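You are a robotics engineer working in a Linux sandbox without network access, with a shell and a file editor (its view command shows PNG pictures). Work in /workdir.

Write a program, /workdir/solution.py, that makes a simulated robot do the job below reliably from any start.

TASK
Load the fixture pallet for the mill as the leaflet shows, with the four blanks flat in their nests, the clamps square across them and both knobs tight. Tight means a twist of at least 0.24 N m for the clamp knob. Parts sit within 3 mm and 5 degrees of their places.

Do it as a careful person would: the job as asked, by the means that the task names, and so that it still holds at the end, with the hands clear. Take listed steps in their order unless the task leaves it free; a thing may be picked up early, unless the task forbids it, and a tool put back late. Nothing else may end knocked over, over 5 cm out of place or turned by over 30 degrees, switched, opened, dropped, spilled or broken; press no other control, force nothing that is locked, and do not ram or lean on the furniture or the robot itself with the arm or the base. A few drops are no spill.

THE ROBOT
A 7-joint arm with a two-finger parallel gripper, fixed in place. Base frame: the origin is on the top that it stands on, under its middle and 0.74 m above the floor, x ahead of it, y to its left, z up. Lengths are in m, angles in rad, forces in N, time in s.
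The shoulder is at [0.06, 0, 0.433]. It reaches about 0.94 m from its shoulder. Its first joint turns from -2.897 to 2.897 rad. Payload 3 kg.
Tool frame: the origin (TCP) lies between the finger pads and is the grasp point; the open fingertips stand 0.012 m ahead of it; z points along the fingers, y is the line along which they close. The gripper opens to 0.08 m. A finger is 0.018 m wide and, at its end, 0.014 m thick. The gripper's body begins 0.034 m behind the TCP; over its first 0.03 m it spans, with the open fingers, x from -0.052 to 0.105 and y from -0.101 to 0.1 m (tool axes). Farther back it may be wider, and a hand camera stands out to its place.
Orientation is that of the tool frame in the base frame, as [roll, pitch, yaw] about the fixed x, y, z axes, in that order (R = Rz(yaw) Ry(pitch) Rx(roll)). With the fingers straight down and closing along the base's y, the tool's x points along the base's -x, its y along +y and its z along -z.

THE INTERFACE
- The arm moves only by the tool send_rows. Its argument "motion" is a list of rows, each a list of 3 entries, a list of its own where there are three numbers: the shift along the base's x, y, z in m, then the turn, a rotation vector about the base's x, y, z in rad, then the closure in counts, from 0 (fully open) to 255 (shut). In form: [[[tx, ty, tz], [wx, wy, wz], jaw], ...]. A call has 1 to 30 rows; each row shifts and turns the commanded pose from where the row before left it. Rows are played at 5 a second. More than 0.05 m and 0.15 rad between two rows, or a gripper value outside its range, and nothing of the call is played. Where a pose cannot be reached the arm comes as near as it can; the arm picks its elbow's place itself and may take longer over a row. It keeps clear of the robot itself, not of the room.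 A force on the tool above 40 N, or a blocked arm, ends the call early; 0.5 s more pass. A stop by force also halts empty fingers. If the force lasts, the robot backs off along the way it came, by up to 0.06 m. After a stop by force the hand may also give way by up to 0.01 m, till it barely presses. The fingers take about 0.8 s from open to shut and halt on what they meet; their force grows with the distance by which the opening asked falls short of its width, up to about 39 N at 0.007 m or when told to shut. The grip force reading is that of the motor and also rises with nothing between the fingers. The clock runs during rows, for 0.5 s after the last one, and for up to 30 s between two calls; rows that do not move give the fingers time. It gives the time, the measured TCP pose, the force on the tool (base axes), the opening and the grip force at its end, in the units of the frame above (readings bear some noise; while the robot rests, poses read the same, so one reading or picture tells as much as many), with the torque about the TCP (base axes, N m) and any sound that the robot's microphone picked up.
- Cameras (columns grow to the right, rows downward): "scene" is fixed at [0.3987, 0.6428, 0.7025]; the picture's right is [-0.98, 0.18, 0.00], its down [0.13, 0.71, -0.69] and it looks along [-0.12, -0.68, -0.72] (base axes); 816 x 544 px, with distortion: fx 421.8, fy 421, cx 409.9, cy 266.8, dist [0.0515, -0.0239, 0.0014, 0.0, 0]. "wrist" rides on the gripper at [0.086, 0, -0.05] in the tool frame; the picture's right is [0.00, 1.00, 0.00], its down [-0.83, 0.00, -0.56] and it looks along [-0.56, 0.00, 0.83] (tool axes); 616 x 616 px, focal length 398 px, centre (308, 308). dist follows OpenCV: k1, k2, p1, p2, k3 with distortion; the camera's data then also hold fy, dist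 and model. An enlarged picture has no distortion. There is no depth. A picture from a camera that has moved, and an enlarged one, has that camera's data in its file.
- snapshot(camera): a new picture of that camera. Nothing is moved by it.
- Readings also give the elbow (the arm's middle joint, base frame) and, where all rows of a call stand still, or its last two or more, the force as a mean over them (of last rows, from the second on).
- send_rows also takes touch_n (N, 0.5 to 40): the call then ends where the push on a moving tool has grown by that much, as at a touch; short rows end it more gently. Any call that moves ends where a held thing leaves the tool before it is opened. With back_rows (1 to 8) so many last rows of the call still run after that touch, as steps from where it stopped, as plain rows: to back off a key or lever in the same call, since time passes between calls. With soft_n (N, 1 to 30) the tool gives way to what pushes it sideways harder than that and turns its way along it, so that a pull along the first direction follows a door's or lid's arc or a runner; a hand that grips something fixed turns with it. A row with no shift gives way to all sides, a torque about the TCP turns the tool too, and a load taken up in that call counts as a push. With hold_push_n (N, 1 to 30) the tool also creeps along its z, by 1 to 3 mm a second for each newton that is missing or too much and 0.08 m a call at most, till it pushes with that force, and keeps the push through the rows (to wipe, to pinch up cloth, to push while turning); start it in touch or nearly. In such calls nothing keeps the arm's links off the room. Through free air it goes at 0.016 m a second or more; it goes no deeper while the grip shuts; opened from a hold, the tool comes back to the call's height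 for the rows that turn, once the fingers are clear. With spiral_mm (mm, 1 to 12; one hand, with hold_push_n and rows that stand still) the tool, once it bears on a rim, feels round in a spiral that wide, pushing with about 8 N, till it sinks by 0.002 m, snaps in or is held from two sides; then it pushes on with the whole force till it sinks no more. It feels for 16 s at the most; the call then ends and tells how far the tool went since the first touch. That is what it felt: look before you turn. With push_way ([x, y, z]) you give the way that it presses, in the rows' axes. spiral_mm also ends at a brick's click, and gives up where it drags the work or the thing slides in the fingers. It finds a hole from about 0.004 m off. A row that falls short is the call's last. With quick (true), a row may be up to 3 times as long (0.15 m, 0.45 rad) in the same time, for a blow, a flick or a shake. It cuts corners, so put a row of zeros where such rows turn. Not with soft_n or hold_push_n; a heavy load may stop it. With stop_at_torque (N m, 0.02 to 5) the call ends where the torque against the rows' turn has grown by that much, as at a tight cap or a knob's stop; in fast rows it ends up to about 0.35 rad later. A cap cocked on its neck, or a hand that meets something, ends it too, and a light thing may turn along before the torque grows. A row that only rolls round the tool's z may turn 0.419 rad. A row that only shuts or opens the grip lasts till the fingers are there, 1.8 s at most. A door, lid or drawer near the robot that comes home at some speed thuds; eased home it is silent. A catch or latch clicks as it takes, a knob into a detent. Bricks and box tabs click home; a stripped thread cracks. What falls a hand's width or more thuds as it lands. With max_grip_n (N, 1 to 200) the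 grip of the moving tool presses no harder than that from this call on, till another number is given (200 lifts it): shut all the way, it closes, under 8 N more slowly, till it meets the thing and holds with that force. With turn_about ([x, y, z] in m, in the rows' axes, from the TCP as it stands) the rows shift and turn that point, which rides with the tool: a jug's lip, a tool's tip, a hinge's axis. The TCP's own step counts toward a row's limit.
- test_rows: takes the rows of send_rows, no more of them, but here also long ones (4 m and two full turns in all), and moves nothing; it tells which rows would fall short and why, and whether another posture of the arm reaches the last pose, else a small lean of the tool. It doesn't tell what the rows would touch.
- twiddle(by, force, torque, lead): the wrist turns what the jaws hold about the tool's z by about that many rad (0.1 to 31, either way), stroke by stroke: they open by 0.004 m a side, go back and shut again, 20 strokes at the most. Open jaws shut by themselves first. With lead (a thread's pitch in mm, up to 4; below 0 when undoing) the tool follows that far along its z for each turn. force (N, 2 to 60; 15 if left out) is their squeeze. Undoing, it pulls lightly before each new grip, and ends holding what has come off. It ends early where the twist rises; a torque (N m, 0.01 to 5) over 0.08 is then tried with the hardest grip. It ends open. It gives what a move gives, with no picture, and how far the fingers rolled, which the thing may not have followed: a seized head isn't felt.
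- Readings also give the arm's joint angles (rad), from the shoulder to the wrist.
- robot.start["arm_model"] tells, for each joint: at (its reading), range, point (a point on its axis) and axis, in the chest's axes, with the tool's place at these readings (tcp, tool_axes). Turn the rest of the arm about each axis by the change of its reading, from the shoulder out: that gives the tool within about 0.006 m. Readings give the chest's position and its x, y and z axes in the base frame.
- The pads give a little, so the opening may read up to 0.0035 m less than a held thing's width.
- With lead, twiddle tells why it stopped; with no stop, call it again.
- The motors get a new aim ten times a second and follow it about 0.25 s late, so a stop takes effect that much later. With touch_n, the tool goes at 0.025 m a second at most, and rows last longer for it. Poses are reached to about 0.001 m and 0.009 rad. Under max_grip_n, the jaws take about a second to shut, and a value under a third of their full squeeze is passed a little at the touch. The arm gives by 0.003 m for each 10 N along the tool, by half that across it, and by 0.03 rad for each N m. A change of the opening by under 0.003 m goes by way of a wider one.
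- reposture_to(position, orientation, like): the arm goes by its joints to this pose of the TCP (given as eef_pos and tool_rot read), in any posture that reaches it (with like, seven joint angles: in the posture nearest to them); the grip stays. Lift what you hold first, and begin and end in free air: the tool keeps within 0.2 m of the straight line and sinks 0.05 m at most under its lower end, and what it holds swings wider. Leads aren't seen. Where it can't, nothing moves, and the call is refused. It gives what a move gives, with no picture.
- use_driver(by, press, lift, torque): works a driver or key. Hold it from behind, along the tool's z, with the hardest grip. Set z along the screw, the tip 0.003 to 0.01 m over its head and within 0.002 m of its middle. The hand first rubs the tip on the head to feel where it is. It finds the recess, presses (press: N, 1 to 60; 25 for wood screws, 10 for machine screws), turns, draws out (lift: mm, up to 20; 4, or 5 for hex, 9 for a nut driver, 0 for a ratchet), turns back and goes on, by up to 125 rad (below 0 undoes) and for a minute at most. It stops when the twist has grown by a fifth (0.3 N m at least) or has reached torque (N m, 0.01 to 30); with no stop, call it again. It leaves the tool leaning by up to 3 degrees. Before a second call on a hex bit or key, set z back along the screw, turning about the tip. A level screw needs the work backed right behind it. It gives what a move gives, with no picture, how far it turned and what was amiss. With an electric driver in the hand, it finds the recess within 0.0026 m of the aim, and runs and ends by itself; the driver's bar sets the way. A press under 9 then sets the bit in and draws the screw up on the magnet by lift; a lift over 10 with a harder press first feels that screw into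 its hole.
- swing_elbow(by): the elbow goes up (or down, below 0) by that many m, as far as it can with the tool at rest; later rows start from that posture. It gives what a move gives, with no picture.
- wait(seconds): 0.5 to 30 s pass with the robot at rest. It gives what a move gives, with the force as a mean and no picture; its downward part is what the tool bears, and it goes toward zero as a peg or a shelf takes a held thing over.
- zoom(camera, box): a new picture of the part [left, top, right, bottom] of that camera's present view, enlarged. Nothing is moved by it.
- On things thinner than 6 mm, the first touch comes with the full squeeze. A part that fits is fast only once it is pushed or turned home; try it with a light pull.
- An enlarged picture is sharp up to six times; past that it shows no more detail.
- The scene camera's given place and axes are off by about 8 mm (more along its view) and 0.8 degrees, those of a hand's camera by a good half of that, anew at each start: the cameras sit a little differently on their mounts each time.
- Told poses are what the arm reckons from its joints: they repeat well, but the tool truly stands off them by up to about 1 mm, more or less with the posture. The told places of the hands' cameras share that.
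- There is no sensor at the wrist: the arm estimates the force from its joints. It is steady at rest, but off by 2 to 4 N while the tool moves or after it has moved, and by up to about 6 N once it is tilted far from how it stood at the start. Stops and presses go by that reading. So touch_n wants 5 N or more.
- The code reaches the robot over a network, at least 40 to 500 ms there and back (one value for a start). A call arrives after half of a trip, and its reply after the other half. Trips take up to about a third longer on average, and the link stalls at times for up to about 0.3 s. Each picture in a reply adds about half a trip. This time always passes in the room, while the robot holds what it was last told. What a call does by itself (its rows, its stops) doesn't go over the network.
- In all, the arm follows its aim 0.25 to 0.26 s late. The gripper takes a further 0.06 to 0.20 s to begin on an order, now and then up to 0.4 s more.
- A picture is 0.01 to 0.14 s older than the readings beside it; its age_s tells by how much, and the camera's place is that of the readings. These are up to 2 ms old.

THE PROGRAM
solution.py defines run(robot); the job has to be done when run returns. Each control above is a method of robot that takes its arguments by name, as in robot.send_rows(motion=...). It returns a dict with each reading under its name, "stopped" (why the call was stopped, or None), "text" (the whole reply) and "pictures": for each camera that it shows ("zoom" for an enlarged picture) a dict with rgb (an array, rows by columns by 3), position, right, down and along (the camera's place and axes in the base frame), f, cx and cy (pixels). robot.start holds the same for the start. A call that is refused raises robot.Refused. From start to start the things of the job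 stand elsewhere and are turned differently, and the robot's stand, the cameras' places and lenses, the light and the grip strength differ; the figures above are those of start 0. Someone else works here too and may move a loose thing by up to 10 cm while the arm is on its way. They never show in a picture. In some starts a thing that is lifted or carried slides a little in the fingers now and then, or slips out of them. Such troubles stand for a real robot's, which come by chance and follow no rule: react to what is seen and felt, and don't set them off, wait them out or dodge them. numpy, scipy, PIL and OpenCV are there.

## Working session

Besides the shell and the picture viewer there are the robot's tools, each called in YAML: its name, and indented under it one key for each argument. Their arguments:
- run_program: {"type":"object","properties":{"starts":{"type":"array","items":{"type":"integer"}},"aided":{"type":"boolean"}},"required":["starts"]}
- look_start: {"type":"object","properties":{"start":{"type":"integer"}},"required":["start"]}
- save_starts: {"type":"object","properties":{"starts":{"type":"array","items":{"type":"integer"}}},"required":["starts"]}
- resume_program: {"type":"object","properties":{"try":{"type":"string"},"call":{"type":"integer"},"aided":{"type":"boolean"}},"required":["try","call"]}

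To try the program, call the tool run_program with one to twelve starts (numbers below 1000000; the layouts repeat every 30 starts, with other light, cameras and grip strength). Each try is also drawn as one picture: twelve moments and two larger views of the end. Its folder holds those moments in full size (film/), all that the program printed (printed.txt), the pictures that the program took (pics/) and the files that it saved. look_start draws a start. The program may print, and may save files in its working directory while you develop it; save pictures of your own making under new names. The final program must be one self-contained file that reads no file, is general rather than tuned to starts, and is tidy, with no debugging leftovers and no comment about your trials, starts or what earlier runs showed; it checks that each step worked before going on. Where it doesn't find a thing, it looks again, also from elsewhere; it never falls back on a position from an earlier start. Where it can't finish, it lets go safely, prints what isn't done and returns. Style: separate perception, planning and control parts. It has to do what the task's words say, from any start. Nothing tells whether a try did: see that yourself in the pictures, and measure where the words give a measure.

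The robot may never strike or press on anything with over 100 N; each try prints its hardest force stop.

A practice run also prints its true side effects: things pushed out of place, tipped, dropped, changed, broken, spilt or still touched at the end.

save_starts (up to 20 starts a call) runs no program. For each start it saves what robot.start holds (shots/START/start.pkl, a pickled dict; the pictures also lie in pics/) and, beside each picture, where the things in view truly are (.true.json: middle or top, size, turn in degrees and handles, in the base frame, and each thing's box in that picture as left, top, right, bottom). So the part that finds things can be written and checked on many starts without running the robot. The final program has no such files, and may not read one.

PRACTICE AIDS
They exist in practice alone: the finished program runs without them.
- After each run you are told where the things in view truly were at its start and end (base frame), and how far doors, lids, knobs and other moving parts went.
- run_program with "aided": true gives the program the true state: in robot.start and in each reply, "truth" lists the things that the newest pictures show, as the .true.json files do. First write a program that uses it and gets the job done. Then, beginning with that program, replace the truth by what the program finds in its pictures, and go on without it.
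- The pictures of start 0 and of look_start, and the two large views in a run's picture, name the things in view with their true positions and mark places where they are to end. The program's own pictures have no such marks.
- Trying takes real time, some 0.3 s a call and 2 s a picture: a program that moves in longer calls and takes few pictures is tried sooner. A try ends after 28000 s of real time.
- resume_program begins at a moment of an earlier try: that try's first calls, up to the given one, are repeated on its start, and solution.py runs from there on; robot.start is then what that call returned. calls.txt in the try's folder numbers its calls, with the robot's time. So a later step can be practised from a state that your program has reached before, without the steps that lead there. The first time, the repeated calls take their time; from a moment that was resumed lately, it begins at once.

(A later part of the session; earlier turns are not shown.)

```bash
cd /workdir; cat dev/p4*.py
```

```text
# ======================================================================================
# Control: rows for the arm, the fingers and the camera
# ======================================================================================

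class Setback(Exception):
    """A try at a step went wrong; the step may be tried again."""


class Missing(Setback):
    """A part is not where it should be, and has to be looked for round that place."""

    def __init__(self, thing, why):
        super().__init__(f'the {thing.kind.name} {why}')
        self.thing = thing


class Arm:
    """Sends rows, and keeps track of the pose last commanded (aim) and the pose last read (tool)."""
    ROW_SHIFT, ROW_TURN = 0.045, 0.14
    SHUT = 255

    def __init__(self, robot):
        self.robot, self.camera = robot, Camera()
        self.jaw = 0
        self._note(robot.start)
        self.aim = self.tool

    def _note(self, reply):
        self.tool = pose_of(reply['eef_pos'], Rotation.from_euler('xyz', reply['tool_rot']).as_rotvec())
        self.opening, self.twist = reply['grip_width'], reply['moment'][2]
        self.joints = np.array(reply['joint angles'])
        return reply

    def _rows(self, poses):
        return [[(end[:3, 3] - start[:3, 3]).tolist(), turn_between(start, end).tolist(), self.jaw]
                for start, end in zip([self.aim] + poses, poses)]

    def play(self, poses, **options):
        """Goes through the poses, a row each. Returns why it was stopped, or None."""
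        for first in range(0, len(poses), 30):
            part = poses[first:first + 30]
            reply = self._note(self.robot.send_rows(motion=self._rows(part), **options))
            shift, turn = self.tool[:3, 3] - part[-1][:3, 3], turn_between(part[-1], self.tool)
            if reply['stopped'] or np.linalg.norm(shift) > 12 * MM or np.linalg.norm(turn) > 0.08:
                self.aim = self.tool
                return reply['stopped'] or 'fell short'
            if np.linalg.norm(shift) > 2.5 * MM or np.linalg.norm(turn) > 0.02:
                self.aim = self.tool
            else:
                self.aim = between(part[-1], self.tool, [0.35])[0]
        return None

    def glide(self, waypoints, pace=1.0, **options):
        """Goes straight from waypoint to waypoint, easing in and out of each."""
        poses = []
        for start, end in zip([self.aim] + waypoints, waypoints):
            shift, turn = extent_of(start, end)
            if shift < 1e-5 and turn < 1e-4:
                continue
            rows = int(np.ceil(max(shift / self.ROW_SHIFT, turn / self.ROW_TURN) / pace))
            steps = np.r_[0.3, 0.7, np.ones(rows - 1), 0.6, 0.25] if rows > 1 else np.ones(2)
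            poses += between(start, end, np.cumsum(steps) / steps.sum())
        return self.play(poses + [waypoints[-1]], **options)

    def creep(self, end, step, touch):
        """Goes slowly in a straight line and stops at a touch of so many newtons."""
        shift, turn = extent_of(self.aim, end)
        rows = max(1, int(np.ceil(max(shift / step, 2 * turn / self.ROW_TURN))))
        return self.play(between(self.aim, end, np.arange(1, rows + 1) / rows), touch_n=touch)

    def feel_in(self, push, spiral):
        """Presses down and feels round for the hole that the held part just misses."""
        self.call('send_rows', motion=self._rows([self.aim] * 2), hold_push_n=push, spiral_mm=spiral,
                  push_way=[0, 0, -1])

    def settle(self, end, within=0.6 * MM):
        """Takes up what is left of the error at a pose in free air."""
        for _ in range(3):
            if (np.linalg.norm(end[:2, 3] - self.tool[:2, 3]) < within
                    and np.linalg.norm(turn_between(self.tool, end)) < 0.007):
                return
            self.aim = between(self.aim, self.tool, [0.6])[0]
            self.play([end, end])

    def can_follow(self, waypoints):
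        poses = [pose for start, end in zip([self.aim] + waypoints, waypoints)
                 for pose in between(start, end, np.linspace(0, 1, int(extent_of(start, end)[1] / 1.0) + 2)[1:])]
        try:
            return not self.robot.test_rows(motion=self._rows(poses)).get('would fall short')
        except self.robot.Refused:
            return False

    def roll(self, angle, step=ROW_TURN):
        """Rolls the hand about its fingers; the last joint's reading grows by about that angle."""
        self.play([self.aim @ level_pose(0, 0, 0, angle * fraction)
                   for fraction in np.linspace(0, 1, int(abs(angle) / step) + 2)[1:]])

    def set_opening(self, opening):
        """Sets the fingers for the rows to come."""
        self.jaw = int(np.clip(round(self.SHUT * (1 - opening / 0.08)), 0, self.SHUT))

    def work_fingers(self, opening):
        """Opens or shuts the fingers with the arm at rest."""
        self.set_opening(opening)
        self._note(self.robot.send_rows(motion=self._rows([self.aim] * 3)))

    def call(self, control, **arguments):
        """Runs one of the robot's own routines, which leaves the hand wherever it ends."""
        reply = self._note(getattr(self.robot, control)(**arguments))
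        self.aim = self.tool
        return reply

    def look(self):
        return View(self.camera, self.robot.snapshot(camera='wrist')['pictures']['wrist'], self.tool, self.opening)


class Handler:
    """Takes parts, carries them and puts them in, and checks each of these by sight and touch."""
    SNUG = 0.4                  # N m as the moving wrist reads it, which may be more than the true twist
    TIGHT = 0.24 + 0.11         # N m as the resting wrist reads it, with a margin for its error
    LAST_TURN = 0.6             # rad; the pads slip before the thread comes to harm
    THREAD_LEAD = 1.25          # mm

    def __init__(self, arm, bench):
        self.arm, self.bench = arm, bench
        self.held = None        # the thing in the fingers,
        self.load = None        # its pose in the tool's frame,
        self.grip = None        # and how it was taken
        self.blocked = []       # poses that the fingers were kept from reaching

    def way_to(self, end, beyond=()):
        """Waypoints to a pose that the arm can follow, and go on from through those beyond; None if there are none."""
        choices = islice(routes(self.bench, self.arm.tool, end, self.held, self.load), 3 if beyond else 10)
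        return next((way for way in choices if self.arm.can_follow([*way, *beyond])), None)

    def first_in_reach(self, choices):
        tried = []
        for choice in choices:
            start, contact, *rest = choice.path
            if len(tried) < 30 and not any(np.allclose(contact, pose, atol=3 * MM) for pose in tried + self.blocked):
                tried.append(contact)
                if self.way_to(start, [contact, *rest]):
                    return choice
        return None

    def choose(self, choices):
        """The first of the moves, strokes or places whose path the arm can follow, or None."""
        choice = self.first_in_reach(choices)
        if choices and not choice and not np.allclose(self.arm.tool, self.tall_pose(), atol=0.02):
            self.stand_tall()
            choice = self.first_in_reach(choices)
        return choice

    def travel(self, end):
        """Moves through free air."""
        way = self.way_to(end)
        if not way:
            self.stand_tall()
            way = self.way_to(end)
        if not way:
            raise Setback('the arm finds no way')
        stopped = self.arm.glide(way, HANDLING[self.held.kind].pace if self.held else 1.0)
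        self.check_hold()
        if stopped:
            raise Setback(f'the arm was stopped on its way: {stopped}')

    def tall_pose(self):
        bearing = bearing_of(self.bench.pallet[:3, 3]) if self.bench.pallet is not None else 0.0
        return stance(bench_point(bearing, 0.4) + 0.3 * UP, bearing)

    def stand_tall(self):
        """Raises the hand, and brings the arm into its plainest posture."""
        arm, pose = self.arm, self.tall_pose()
        arm.glide([at_height(arm.aim, 0.25)], 0.4)
        self.check_hold()
        try:
            arm.call('reposture_to', position=pose[:3, 3].tolist(), like=[heading_of(pose), 0, 0, 2.4, 0, 0.7, 0],
                     orientation=Rotation.from_matrix(pose[:3, :3]).as_euler('xyz').tolist())
        except arm.robot.Refused:
            arm.call('swing_elbow', by=0.3)
        self.check_hold()

    def look_down_on(self, point, distance):
        if not self.held:
            self.arm.set_opening(0.08)
        self.travel(overview(self.bench, point, distance))
        return self.arm.look()

    def look_round(self, point, distance):
        """Pictures of a point from above and, where the arm gets there, from two sides."""
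        views = [self.look_down_on(point, distance)]
        for side in (1, -1):
            tool = next(filter(self.way_to, islice(side_views(self.bench, point, distance, side), 8)), None)
            if tool is not None:
                self.travel(tool)
                views.append(self.arm.look())
        return views

    def check_hold(self):
        """Follows the held part, and raises Missing if the fingers no longer stand at its width."""
        if self.held:
            self.held.pose = self.arm.tool @ self.load
            if not -4.5 * MM < self.arm.opening - self.grip.width < 2.5 * MM:
                raise Missing(self.release(), 'is not in the fingers')

    def release(self):
        """Opens the fingers and draws them back."""
        arm, thing, self.held = self.arm, self.held, None
        arm.work_fingers(max(self.grip.opening, arm.opening))
        has_room = clearance(apply(standoff(arm.aim), BODY_SKIN), self.bench.leaflet) > 0
        arm.glide([standoff(arm.aim) if has_room else shifted(arm.aim, 0.06 * UP)], 0.4)
        return thing

    def reach_for(self, tool, gap):
        """Brings the fingers along themselves to a pose, feeling their way over the last stretch."""
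        arm, near = self.arm, standoff(tool, gap)
        if not arm.glide([near], 0.4):
            arm.settle(near)
            arm.creep(tool, 3 * MM, 8)
        return np.linalg.norm(arm.tool[:3, 3] - tool[:3, 3])

    def grasp(self, move):
        """Grips the part where a close picture shows it."""
        arm, thing, kind, hold = self.arm, move.thing, move.thing.kind, move.grip.hold
        others = self.bench.boxes(but=thing)
        arm.set_opening(move.grip.opening)
        self.travel(standoff(move.pick))
        fit = fit_level(arm.look(), kind, move.start, 5, others)
        if fit.samples < 35:    # it is all but hidden from here
            fit.pose = move.start
        elif fit.support < SEEN or abs(wrap(yaw_of(fit.pose) - yaw_of(move.start))) > 15 * DEG:
            raise Missing(thing, 'is not where it was')
        self.grip = move.grip
        if self.reach_for(fit.pose @ hold, (hold[2, 3] - kind.height - 0.018) / hold[2, 2]) > 2.5 * MM:
            self.blocked.append(move.pick)
            self.release()
            raise Missing(thing, 'could not be reached by the fingers')
        arm.work_fingers(0)
        self.held, self.load = thing, inverse(arm.tool) @ fit.pose
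        self.check_hold()
        span = move.grip.for_part((3, 2, 0, 0, 0, 2 if kind.period else 0))
        fit = fit_pose(arm.look(), kind, thing.pose, span, hiders=others)
        if fit.support > SEEN:
            self.load = inverse(arm.tool) @ fit.pose

    def pick(self, move):
        """Grips the part and lifts it clear."""
        self.grasp(move)
        self.arm.glide(retreat(self.arm.aim), 0.3)
        self.check_hold()

    def measure_load(self, slide=8):
        """Sees how the part sits in the fingers by now, having slid by so many mm at most. Returns the picture."""
        view, kind = self.arm.look(), self.held.kind
        span, slack = (3, 0, slide, 0, 6, 0), (0.7, 0.5, 3, 0.3, 2, 0.5 if kind.period else 0)
        fit = fit_pose(view, kind, view.tool @ self.load, self.grip.for_part(span), self.grip.for_part(slack),
                       self.bench.boxes(but=self.held))
        if fit.support < 0.6 * SEEN:
            raise Setback(f'the {kind.name} sits askew in the fingers')
        self.held.pose, self.load = fit.pose, inverse(view.tool) @ fit.pose
        return view

    def line_up(self, seat, goal):
        """Brings the part just over its guide. Returns the tool's pose at which the part will be home."""
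        arm, bench = self.arm, self.bench
        lead_in = seat.lead_in * MM
        self.travel(shifted(goal, (lead_in + 0.016) * UP) @ inverse(self.load))
        view = self.measure_load()
        parts = [box for thing in bench.things for box in placed(thing.pose, thing.kind.boxes)]
        pallet = fit_pose(view, PALLET, bench.pallet, (2, 2, 0, 0, 0, 0), (0.3, 0.3, 0, 0, 0, 0), parts)
        if pallet.samples > 60 and pallet.support < 0.2:
            raise Setback('the pallet is not where it was')
        home = pallet.pose @ inverse(bench.pallet) @ goal @ inverse(self.load)
        entry = shifted(home, (lead_in + 4 * MM) * UP)
        stopped = arm.creep(entry, 4 * MM, 10)
        self.check_hold()
        if stopped:
            raise Setback(f'something is in the way of the {seat.kind.name}')
        arm.settle(entry)
        self.check_hold()
        return home

    def height_left(self, seat, home, goal):
        """How far the part still is over its goal: by the hand's pose, and by a picture where that is in doubt."""
        self.check_hold()
        if abs(self.arm.tool[2, 3] - home[2, 3]) > 1.2 * MM:
            self.measure_load(max(8, seat.lead_in + (home[2, 3] - self.arm.tool[2, 3]) / MM + 2))
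        return self.held.pose[2, 3] - goal[2, 3]

    def insert(self, seat, goal):
        """Lowers the part into its seat till it bears there."""
        arm = self.arm
        for _ in range(3):
            home = self.line_up(seat, goal)
            past_home = shifted(home, -4 * MM * UP)
            arm.creep(past_home, 1.2 * MM, 10)
            left = self.height_left(seat, home, goal)
            if left > 1.5 * MM:
                arm.feel_in(12, 3)
                arm.creep(shifted(arm.aim, (past_home[2, 3] - arm.aim[2, 3]) * UP), 1.2 * MM, 10)
                left = self.height_left(seat, home, goal)
            if abs(left) < 1.5 * MM:
                return
            arm.glide([shifted(arm.aim, (seat.lead_in * MM + 0.01) * UP)], 0.2)
            self.check_hold()
        raise Setback(f'the {seat.kind.name} does not go into its place')

    def set_on(self, seat, goal):
        """Sets the knob on the end of its stud, and keeps the fingers on it."""
        self.arm.creep(self.line_up(seat, goal), 0.7 * MM, 7)
        self.check_hold()

    def centre_on(self, knob, goal):
        """Opens the fingers and centres them on the knob, which may have crept. Returns whether it was seen."""
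        arm = self.arm
        arm.work_fingers(max(arm.opening, KNOB.width + 18 * MM))
        fit = fit_pose(arm.look(), KNOB, knob.pose, (4, 4, 5, 0, 0, 0))
        if fit.support > SEEN:
            knob.pose = fit.pose
        centred = stance((*knob.pose[:2, 3], (goal @ self.grip.hold)[2, 3] + 1 * MM), heading_of(arm.tool))
        arm.glide([centred])
        arm.settle(centred)
        return fit.support > SEEN

    def last_turn(self):
        """Turns the knob with the full grip, and opens the fingers. Returns the greatest twist that the knob bore."""
        arm, twists = self.arm, []
        arm.roll(min(0.0, 2.5 - self.LAST_TURN - arm.joints[6]))
        arm.work_fingers(0)
        for _ in range(6):
            arm.roll(self.LAST_TURN / 6, 0.04)
            twists.append(arm.twist)
        arm.work_fingers(self.grip.opening + 8 * MM)
        return max(twists) - arm.twist

    def tighten(self, goal):
        """Runs the held knob down its stud till it is snug, turns it tight, and lets go."""
        arm, knob, self.held, tight = self.arm, self.held, None, False
        for by, force in 3 * [(31, 15)] + 5 * [(9, 60)]:
            stopped = arm.call('twiddle', by=by, force=force, lead=self.THREAD_LEAD, torque=self.SNUG)['stopped']
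            empty = arm.opening < KNOB.width / 2
            if not self.centre_on(knob, goal) and empty:
                break
            snug = 'torque asked for' in (stopped or '') and knob.pose[2, 3] - goal[2, 3] < 2.2 * MM
            tight = snug and self.last_turn() > self.TIGHT
            if tight:
                break
        arm.glide([standoff(arm.aim)], 0.4)
        arm.roll(-arm.joints[6])
        if not tight:
            raise Missing(knob, 'did not screw down tight')

    def turn_to(self, goal):
        """Turns the held part on its stud without lifting it, and lets go."""
        self.arm.creep(goal @ inverse(self.load), 2 * MM, 15)
        self.arm.settle(goal @ inverse(self.load))
        self.check_hold()
        self.release()

    def free_ground(self):
        """Looks for bare mat within easy reach."""
        bearing = bearing_of(self.bench.pallet[:3, 3]) - 35 * DEG
        return bare_mat(self.look_down_on(bench_point(bearing, 0.44), 0.45), self.bench.level)

    def set_down(self, ground):
        """Puts the held part down on the mat: level, or else just as it hangs from the upright hand."""
        for hold in (inverse(self.load), hanging_hold(self.held.kind, self.load)):
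            place = self.choose(resting_places(self.bench, self.held, hold, self.grip.opening, *ground))
            if place:
                self.load = inverse(hold)
                self.put_down(place.pose).laid = True
                return
        raise Setback(f'there is no room to put the {self.held.kind.name} down')

    def put_down(self, goal):
        """Lowers the held part onto level ground, lets go, and returns it."""
        self.travel(shifted(goal, 0.015 * UP) @ inverse(self.load))
        self.arm.creep(shifted(goal, -4 * MM * UP) @ inverse(self.load), 1.2 * MM, 7)
        self.check_hold()
        self.held.pose = goal
        return self.release()

    def turn_back(self):
        """Counts the held part as what a quarter turn back makes of it, so that it will be put down that way."""
        kind = self.held.kind
        self.held.kind, self.load = kind.righted, self.load @ kind.frame @ inverse(kind.righted.frame)
        self.check_hold()

    def stroke(self, stroke):
        """Draws a part along, or tips it over, with the shut fingertips."""
        arm, near = self.arm, standoff(stroke.tool, 6 * MM)
        arm.set_opening(0)
        self.travel(standoff(stroke.tool))
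        self.blocked.append(stroke.tool)
        if not arm.creep(near, 5 * MM, 8):
            arm.settle(near)
            arm.creep(shifted(stroke.tool, -3 * MM * UP), 1 * MM, 6)
        if np.linalg.norm(arm.tool[:3, 3] - stroke.tool[:3, 3]) < 8 * MM:
            arm.glide([shifted(arm.aim, -1.3 * MM * UP)])
            arm.play([shifted(arm.aim, shift) for shift in stroke.track], touch_n=18)
            stroke.thing.pose = shifted(stroke.thing.pose, stroke.track[-1] * (1, 1, 0))
        arm.glide(retreat(arm.aim), 0.4)
```

```bash
cd /workdir; cat dev/p1*.py
```

```text
"""Loads the fixture pallet as its leaflet shows.

Dowel pins, nest bars, setting post, blanks, clamps, collars and knobs go on in that order.
The file has five parts: geometry, perception, planning, control and the job itself.
Poses are 4 x 4 matrices in the base frame; a part's origin is the middle of its underside.
"""
from collections import Counter
from dataclasses import dataclass, field, replace
from functools import cache, cached_property
from itertools import islice, product

import cv2
import numpy as np
from scipy.optimize import least_squares
from scipy.spatial.transform import Rotation

# ======================================================================================
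# Geometry: poses, and the shapes of the hand and the parts
# ======================================================================================

MM = 0.001
DEG = np.pi / 180
UP = np.array([0.0, 0.0, 1.0])


def pose_of(position=(0, 0, 0), turn=(0, 0, 0)):
    """The pose with that position and rotation vector."""
    pose = np.eye(4)
    pose[:3, :3] = Rotation.from_rotvec(turn).as_matrix()
    pose[:3, 3] = position
    return pose


def level_pose(x, y, z, yaw=0.0):
    return pose_of((x, y, z), (0, 0, yaw))


def shifted(pose, shift):
    """The pose moved along the base axes."""
    return pose_of(shift) @ pose


def apply(pose, points):
    return np.asarray(points) @ pose[:3, :3].T + pose[:3, 3]


def inverse(pose):
    return np.linalg.inv(pose)


def turn_between(start, end):
    """The rotation vector, in the base axes, that takes one orientation to the other."""
    return Rotation.from_matrix(end[:3, :3] @ start[:3, :3].T).as_rotvec()


def yaw_of(pose):
    return np.arctan2(pose[1, 0], pose[0, 0])


def lean_of(pose):
    """The angle between a part's own z and the vertical."""
    return np.arccos(np.clip(pose[2, 2], -1, 1))


def wrap(angle, period=2 * np.pi):
    return (angle + period / 2) % period - period / 2


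def apart(first, second):
    """The level distance between two poses."""
    return np.linalg.norm(first[:2, 3] - second[:2, 3])


def alike(pose, period):
    """The poses in which a part that is the same after each such turn (0 if round) looks as in this one."""
    return [pose @ level_pose(0, 0, 0, turn) for turn in np.arange(0, 2 * np.pi - 1e-6, period or 15 * DEG)]


def block(x, y, z):
    """A box, as pose and half sizes, from three ranges in mm."""
    low, high = np.sort(np.array([x, y, z], float), axis=1).T * MM
    return pose_of((low + high) / 2), (high - low) / 2


def placed(pose, boxes):
    return [(pose @ centre, half) for centre, half in boxes]


def box_distance(box, points):
    """How far the points are outside the box (below zero inside)."""
    centre, half = box
    excess = np.abs((points - centre[:3, 3]) @ centre[:3, :3]) - half
    return np.linalg.norm(np.maximum(excess, 0), axis=1) + np.minimum(excess.max(axis=1), 0)


def box_hides(box, eye, points):
    """Which of the points lie behind the box, seen from the eye."""
    centre, half = box
    start = (eye - centre[:3, 3]) @ centre[:3, :3]
    rays = (points - eye) @ centre[:3, :3] + 1e-12
    first, second = (-half - start) / rays, (half - start) / rays
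    enters, leaves = np.minimum(first, second).max(axis=1), np.maximum(first, second).min(axis=1)
    return (enters < leaves) & (leaves > 0) & ((1 - enters) * np.linalg.norm(rays, axis=1) > 1.5 * MM)


def skin(boxes, spacing):
    """Points spread over the faces of the boxes."""
    points = []
    for centre, half in boxes:
        grid = np.array(list(product(*[np.linspace(-h, h, int(2 * h / spacing) + 2) for h in half])))
        points.append(apply(centre, grid[(np.abs(np.abs(grid) - half) < 1e-9).any(axis=1)]))
    return np.vstack(points)


def filling(boxes):
    """Points spread through the insides of the boxes."""
    grid = np.array(list(product((-0.75, -0.25, 0.25, 0.75), repeat=3)))
    return np.vstack([apply(centre, grid * half) for centre, half in boxes])


def ground_heights(boxes, level, points):
    """The height of the topmost level box under each point, or else that of the bench. Pegs do not count."""
    heights = np.full(len(points), level)
    low, high = points.min(axis=0), points.max(axis=0)
    for centre, half in boxes:
        if (centre[2, 2] > 0.999 and half[:2].max() > 6 * MM
                and np.linalg.norm((centre[:3, 3] - (low + high) / 2)[:2]) < np.linalg.norm(half + (high - low) / 2)):
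            over = (np.abs((points - centre[:3, 3]) @ centre[:3, :2]) < half[:2]).all(axis=1)
            heights[over] = np.maximum(heights[over], centre[2, 3] + half[2])
    return heights


def drum(diameter, z):
    """Boxes that together fill an upright cylinder."""
    centre, half = block((-diameter / 2, diameter / 2), (-diameter * 0.21, diameter * 0.21), z)
    return [(centre @ level_pose(0, 0, 0, k * np.pi / 4), half) for k in range(4)]


# An edge is an array of samples: point, tangent, and the normals of the two faces that meet there.

def line(start, end, side=UP, other=UP, step=3.0):
    start, end = np.array(start, float), np.array(end, float)
    length = np.linalg.norm(end - start)
    count = max(3, int(length / step))
    points = start + np.outer((np.arange(count) + 0.5) / count, end - start)
    rest = np.tile(np.r_[(end - start) / length, side, other], (count, 1))
    return np.c_[points * MM, rest]


def circle(radius, z, x=0.0, y=0.0, faces=(0, 1), count=32):
    """`faces` is the normal, as (outward, upward), of the face that must be seen for it to show."""
    angle = (np.arange(count) + 0.5) * 2 * np.pi / count
    outward = np.c_[np.cos(angle), np.sin(angle), np.zeros(count)]
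    normals = faces[0] * outward + faces[1] * UP
    return np.c_[(np.array([x, y, z]) + radius * outward) * MM, np.cross(UP, outward), normals, normals]


def outline(length, width, z, corner=0.0, step=3.0):
    """The edges of a block's top, or of its underside if z is 0."""
    x, y, face = length / 2, width / 2, UP if z else -UP
    return [edge for sign in (-1, 1) for edge in (
        line((corner - x, sign * y, z), (x - corner, sign * y, z), (0, sign, 0), face, step),
        line((sign * x, corner - y, z), (sign * x, y - corner, z), (sign, 0, 0), face, min(step, 1.5)))]


def uprights(length, width, height, step=2.0):
    """The edges at a block's four corners."""
    return [line((x, y, 1), (x, y, height - 1), (0, np.sign(y), 0), (0, np.sign(y), 0), step)
            for x, y in product((-length / 2, length / 2), (-width / 2, width / 2))]


def bore(radius, z, x=0.0, y=0.0, chamfer=1.0):
    """The two rims of a chamfered hole in a block's top, or in its underside if z is 0."""
    face = 1 if z else -1
    return [circle(radius + chamfer, z, x, y, (0, face)), circle(radius, z - face * chamfer, x, y, (-1, face))]


def rim(radius, z, face, count=32):
    """The edge between a cylinder's flank and its top (face 1) or underside (face -1)."""
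    edge = circle(radius, z, faces=(1, 0), count=count)
    edge[:, 9:] = face * UP
    return edge


def round_body(radius, height, chamfer):
    return [circle(radius - chamfer, height), circle(radius, height - chamfer, faces=(1, 1)),
            circle(radius - chamfer, 0, faces=(0, -1)), rim(radius, chamfer, -1)]


@dataclass(eq=False)
class Kind:
    """A kind of thing: its size in mm, and what the camera and the hand can meet of it."""
    name: str
    size: tuple
    colour: str
    edges: list
    posts: list = field(default_factory=list)    # upright cylinders: x, y, radius, from z, to z
    boxes: list = None
    period: float = np.pi                        # the turn after which it is alike; 0 if round
    toppled: list = field(default_factory=list)  # the kinds that it becomes when it has fallen over

    def __post_init__(self):
        length, width, height = self.size
        self.edges = np.vstack(self.edges)
        self.length, self.width, self.height = np.array(self.size) * MM
        self.upright, self.frame, self.rolls = self, np.eye(4), False
        if self.boxes is None and self.period:
            self.boxes = [block((-length / 2, length / 2), (-width / 2, width / 2), (0, height))]
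        elif self.boxes is None:
            self.boxes = drum(width, (0, height))

    def topple(self, axis, period, edges=(), posts=()):
        """The kind as it lies after a quarter turn about that axis, with what more it shows then.

        Its `frame` is the upright part's pose in it; a push along its `way_back` makes it the `righted` kind again.
        """
        turn = pose_of(turn=np.array(axis) * np.pi / 2)
        size = np.abs(turn[:3, :3] @ self.size)
        fall = pose_of(size[2] / 2 * MM * UP) @ turn @ pose_of(-self.height / 2 * UP)
        kind = Kind(self.name, size, self.colour, [self.edges, *edges], [*self.posts, *posts],
                    placed(fall, self.boxes), period)
        kind.upright, kind.frame, kind.rolls = self.upright, fall @ self.frame, not self.period
        kind.righted, kind.way_back = self, np.cross(UP, axis)
        self.upright.toppled.append(kind)
        return kind

    def centre_at(self, pose):
        return apply(pose, self.height / 2 * UP)

    @property
    def waist(self):
        """The height of the outline that is seen from above."""
        return self.height / 2 if self.rolls else self.height


HOLE_X, HOLE_Y = 130.0, 72.5        # the pallet's corner holes, mm
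STUD_X, STUD_TOP = 69.0, 76.0
NEST_X = (-98.0, -40.0, 40.0, 98.0)
RIB_WIDTH = 41.2 * MM               # of a nest bar, between its two inner nests
CORNERS = [(x * HOLE_X, y * HOLE_Y) for y in (1, -1) for x in (1, -1)]
RACK_X = (-60.0, -20.0, 20.0, 60.0)
LEAFLET_WIDTH, LEAFLET_LEAN = 0.42, 30 * DEG
RACK_FLOOR, TRAY_FLOOR = 5 * MM, 12 * MM


def nest_bar_edges():
    """The nests open toward -y."""
    front, back = (0, -1, 0), (0, 1, 0)
    edges = [line((-119, 12.5, 18), (119, 12.5, 18), back)] + outline(282, 25, 0, 3, step=5) + uprights(282, 25, 12)
    for sign in (-1, 1):
        edges += bore(5.2, 12, sign * HOLE_X, chamfer=0.8) + bore(5.2, 0, sign * HOLE_X, chamfer=0.8)
        edges.append(line((sign * 141, -10, 12), (sign * 141, 10, 12), (sign, 0, 0), step=1.5))
        edges += [line((sign * 123, y, 12), (sign * 138, y, 12), (0, np.sign(y), 0)) for y in (-12.5, 12.5)]
    for x in NEST_X:
        edges.append(line((x - 20, 4.9, 18), (x + 20, 4.9, 18), front))
        edges.append(line((x - 18, -12.5, 12), (x + 18, -12.5, 12), front))
        for side in (-1, 1):
            inward = (-side, 0, 0)
            edges.append(line((x + side * 21.1, -10, 18), (x + side * 21.1, 4, 18), step=1.5))
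            edges.append(line((x + side * 19.4, -11, 12), (x + side * 19.4, 2, 12), inward, inward, 1.5))
    return edges


PALLET = Kind('pallet', (300, 190, 20), 'grey',
              outline(300, 190, 20, 10, step=4) + outline(300, 190, 0, 10, step=12)
              + bore(12.3, 20) + [edge for x, y in CORNERS for edge in bore(5.2, 20, x, y)],
              posts=[(x, 0, 3.9, 22, STUD_TOP - 2) for x in (-STUD_X, STUD_X)],
              boxes=[block((-150, 150), (-95, 95), (0, 20))]
              + [block((x - 4, x + 4), (-4, 4), (20, STUD_TOP)) for x in (-STUD_X, STUD_X)])
RACK = Kind('pin rack', (152, 32, 14), 'dark',
            outline(152, 32, 14, 5) + outline(152, 32, 0, 5))
PIN = Kind('dowel pin', (10, 10, 28), 'steel', round_body(5, 28, 1), [(0, 0, 5, 2, 26)], period=0)
NEST_BAR = Kind('nest bar', (282, 25, 18), 'blue', nest_bar_edges(), period=2 * np.pi,
                boxes=[block((-141, 141), (-12.5, 12.5), (0, 12)), block((-120, 120), (3, 12.5), (12, 18))]
                + [block(x, (-12.5, 3), (12, 18)) for x in ((-20.5, 20.5), (59.5, 78.5), (-59.5, -78.5))])
POST = Kind('setting post', (24, 24, 38), 'yellow', round_body(12, 38, 1), [(0, 0, 12, 2, 36)], period=0)
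BLANK = Kind('blank', (150, 38, 12), 'grey', outline(150, 38, 12, 1) + outline(150, 38, 0, 1))
CLAMP = Kind('bridge clamp', (80, 24, 14), 'red',
             outline(80, 24, 14, 4, step=2) + outline(80, 24, 0, 4) + bore(4.3, 14) + bore(4.3, 0))
COLLAR = Kind('thrust collar', (22, 22, 10), 'grey', round_body(11, 10, 0.7) + bore(4.3, 10) + bore(4.3, 0),
              [(0, 0, 11, 1, 9)], period=0)
KNOB = Kind('clamp knob', (35, 35, 22), 'dark',
            [rim(17.4, 22, 1, count=64), circle(17.7, 8, faces=(1, 0))] + bore(4.3, 22, chamfer=0.7),
            [(0, 0, 17.7, 9, 21)], drum(35, (8, 22)) + [block((-7, 7), (-7, 7), (0, 8))], period=0)

TRAY = Kind('tray', (187, 257, 12), 'yellow', outline(187, 257, 12, 2),
            boxes=[block((-93.5, 93.5), (-130, 130), (0, 12))]
            + [block((x - 2, x + 2), (y + side - 2, y + side + 2), (12, 22))
               for x, y, side in product((-58.5, 58.5), (-96, -32, 32, 96), (-22.5, 22.5))])

LYING_PIN, LYING_POST, COLLAR_ON_EDGE = (kind.topple((0, 1, 0), np.pi) for kind in (PIN, POST, COLLAR))
BLANK_ON_EDGE = BLANK.topple((1, 0, 0), np.pi, uprights(150, 37, 12, step=1))
CLAMP_ON_EDGE = CLAMP.topple((1, 0, 0), np.pi, uprights(79.6, 18.5, 14, step=1))
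KNOB_ON_EDGE = KNOB.topple((0, 1, 0), 2 * np.pi, [circle(17.4, 8, faces=(0, -1), count=48), *round_body(9, 8, 0.3)[2:],
                                                  *bore(4, 0, chamfer=0.5)], [(0, 0, 9, 0.5, 6)])
KNOB_ON_HEAD = KNOB_ON_EDGE.topple((0, 1, 0), 0)
BAR_ON_FRONT, BAR_ON_BACK = (NEST_BAR.topple((sign, 0, 0), 2 * np.pi) for sign in (1, -1))
BAR_ON_TOP = BAR_ON_FRONT.topple((1, 0, 0), 2 * np.pi)

# The hand, in the tool frame. The camera's mount is refined from pictures of the pallet.
FINGERTIP, FINGER_WIDTH = 12 * MM, 18 * MM
NOMINAL_MOUNT = pose_of((0.086, 0, -0.05), (0, -np.arctan2(0.562, 0.827), 0)) @ level_pose(0, 0, 0, np.pi / 2)
HAND_BODY = [block((-21, 21), (-101, 101), (-105, -34)), block((-52, -21), (-17, 17), (-90, -45)),
             block((70, 105), (-17, 17), (-90, -58)), block((-48, 48), (-48, 48), (-165, -105)),
             block((-60, 60), (-60, 60), (-300, -165))]
PLATFORM = block((-250, 150), (-132, 218), (68, 100))
COLUMN = block((-60, 190), (-130, 130), (100, 560))         # the arm's own first links
SHOULDER = np.array([0.06, 0.0, 0.433])


def finger_boxes(opening):
    gap = opening / MM / 2
    return [box for side in (-1, 1) for box in (
        block((-9, 9), (side * gap, side * (gap + 14)), (-8, 12)),
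        block((-10, 10), (side * (gap + 5), side * (gap + 20)), (-16, -8)),
        block((-11, 11), (side * (gap + 5), side * (gap + 26)), (-36, -16)))]
```

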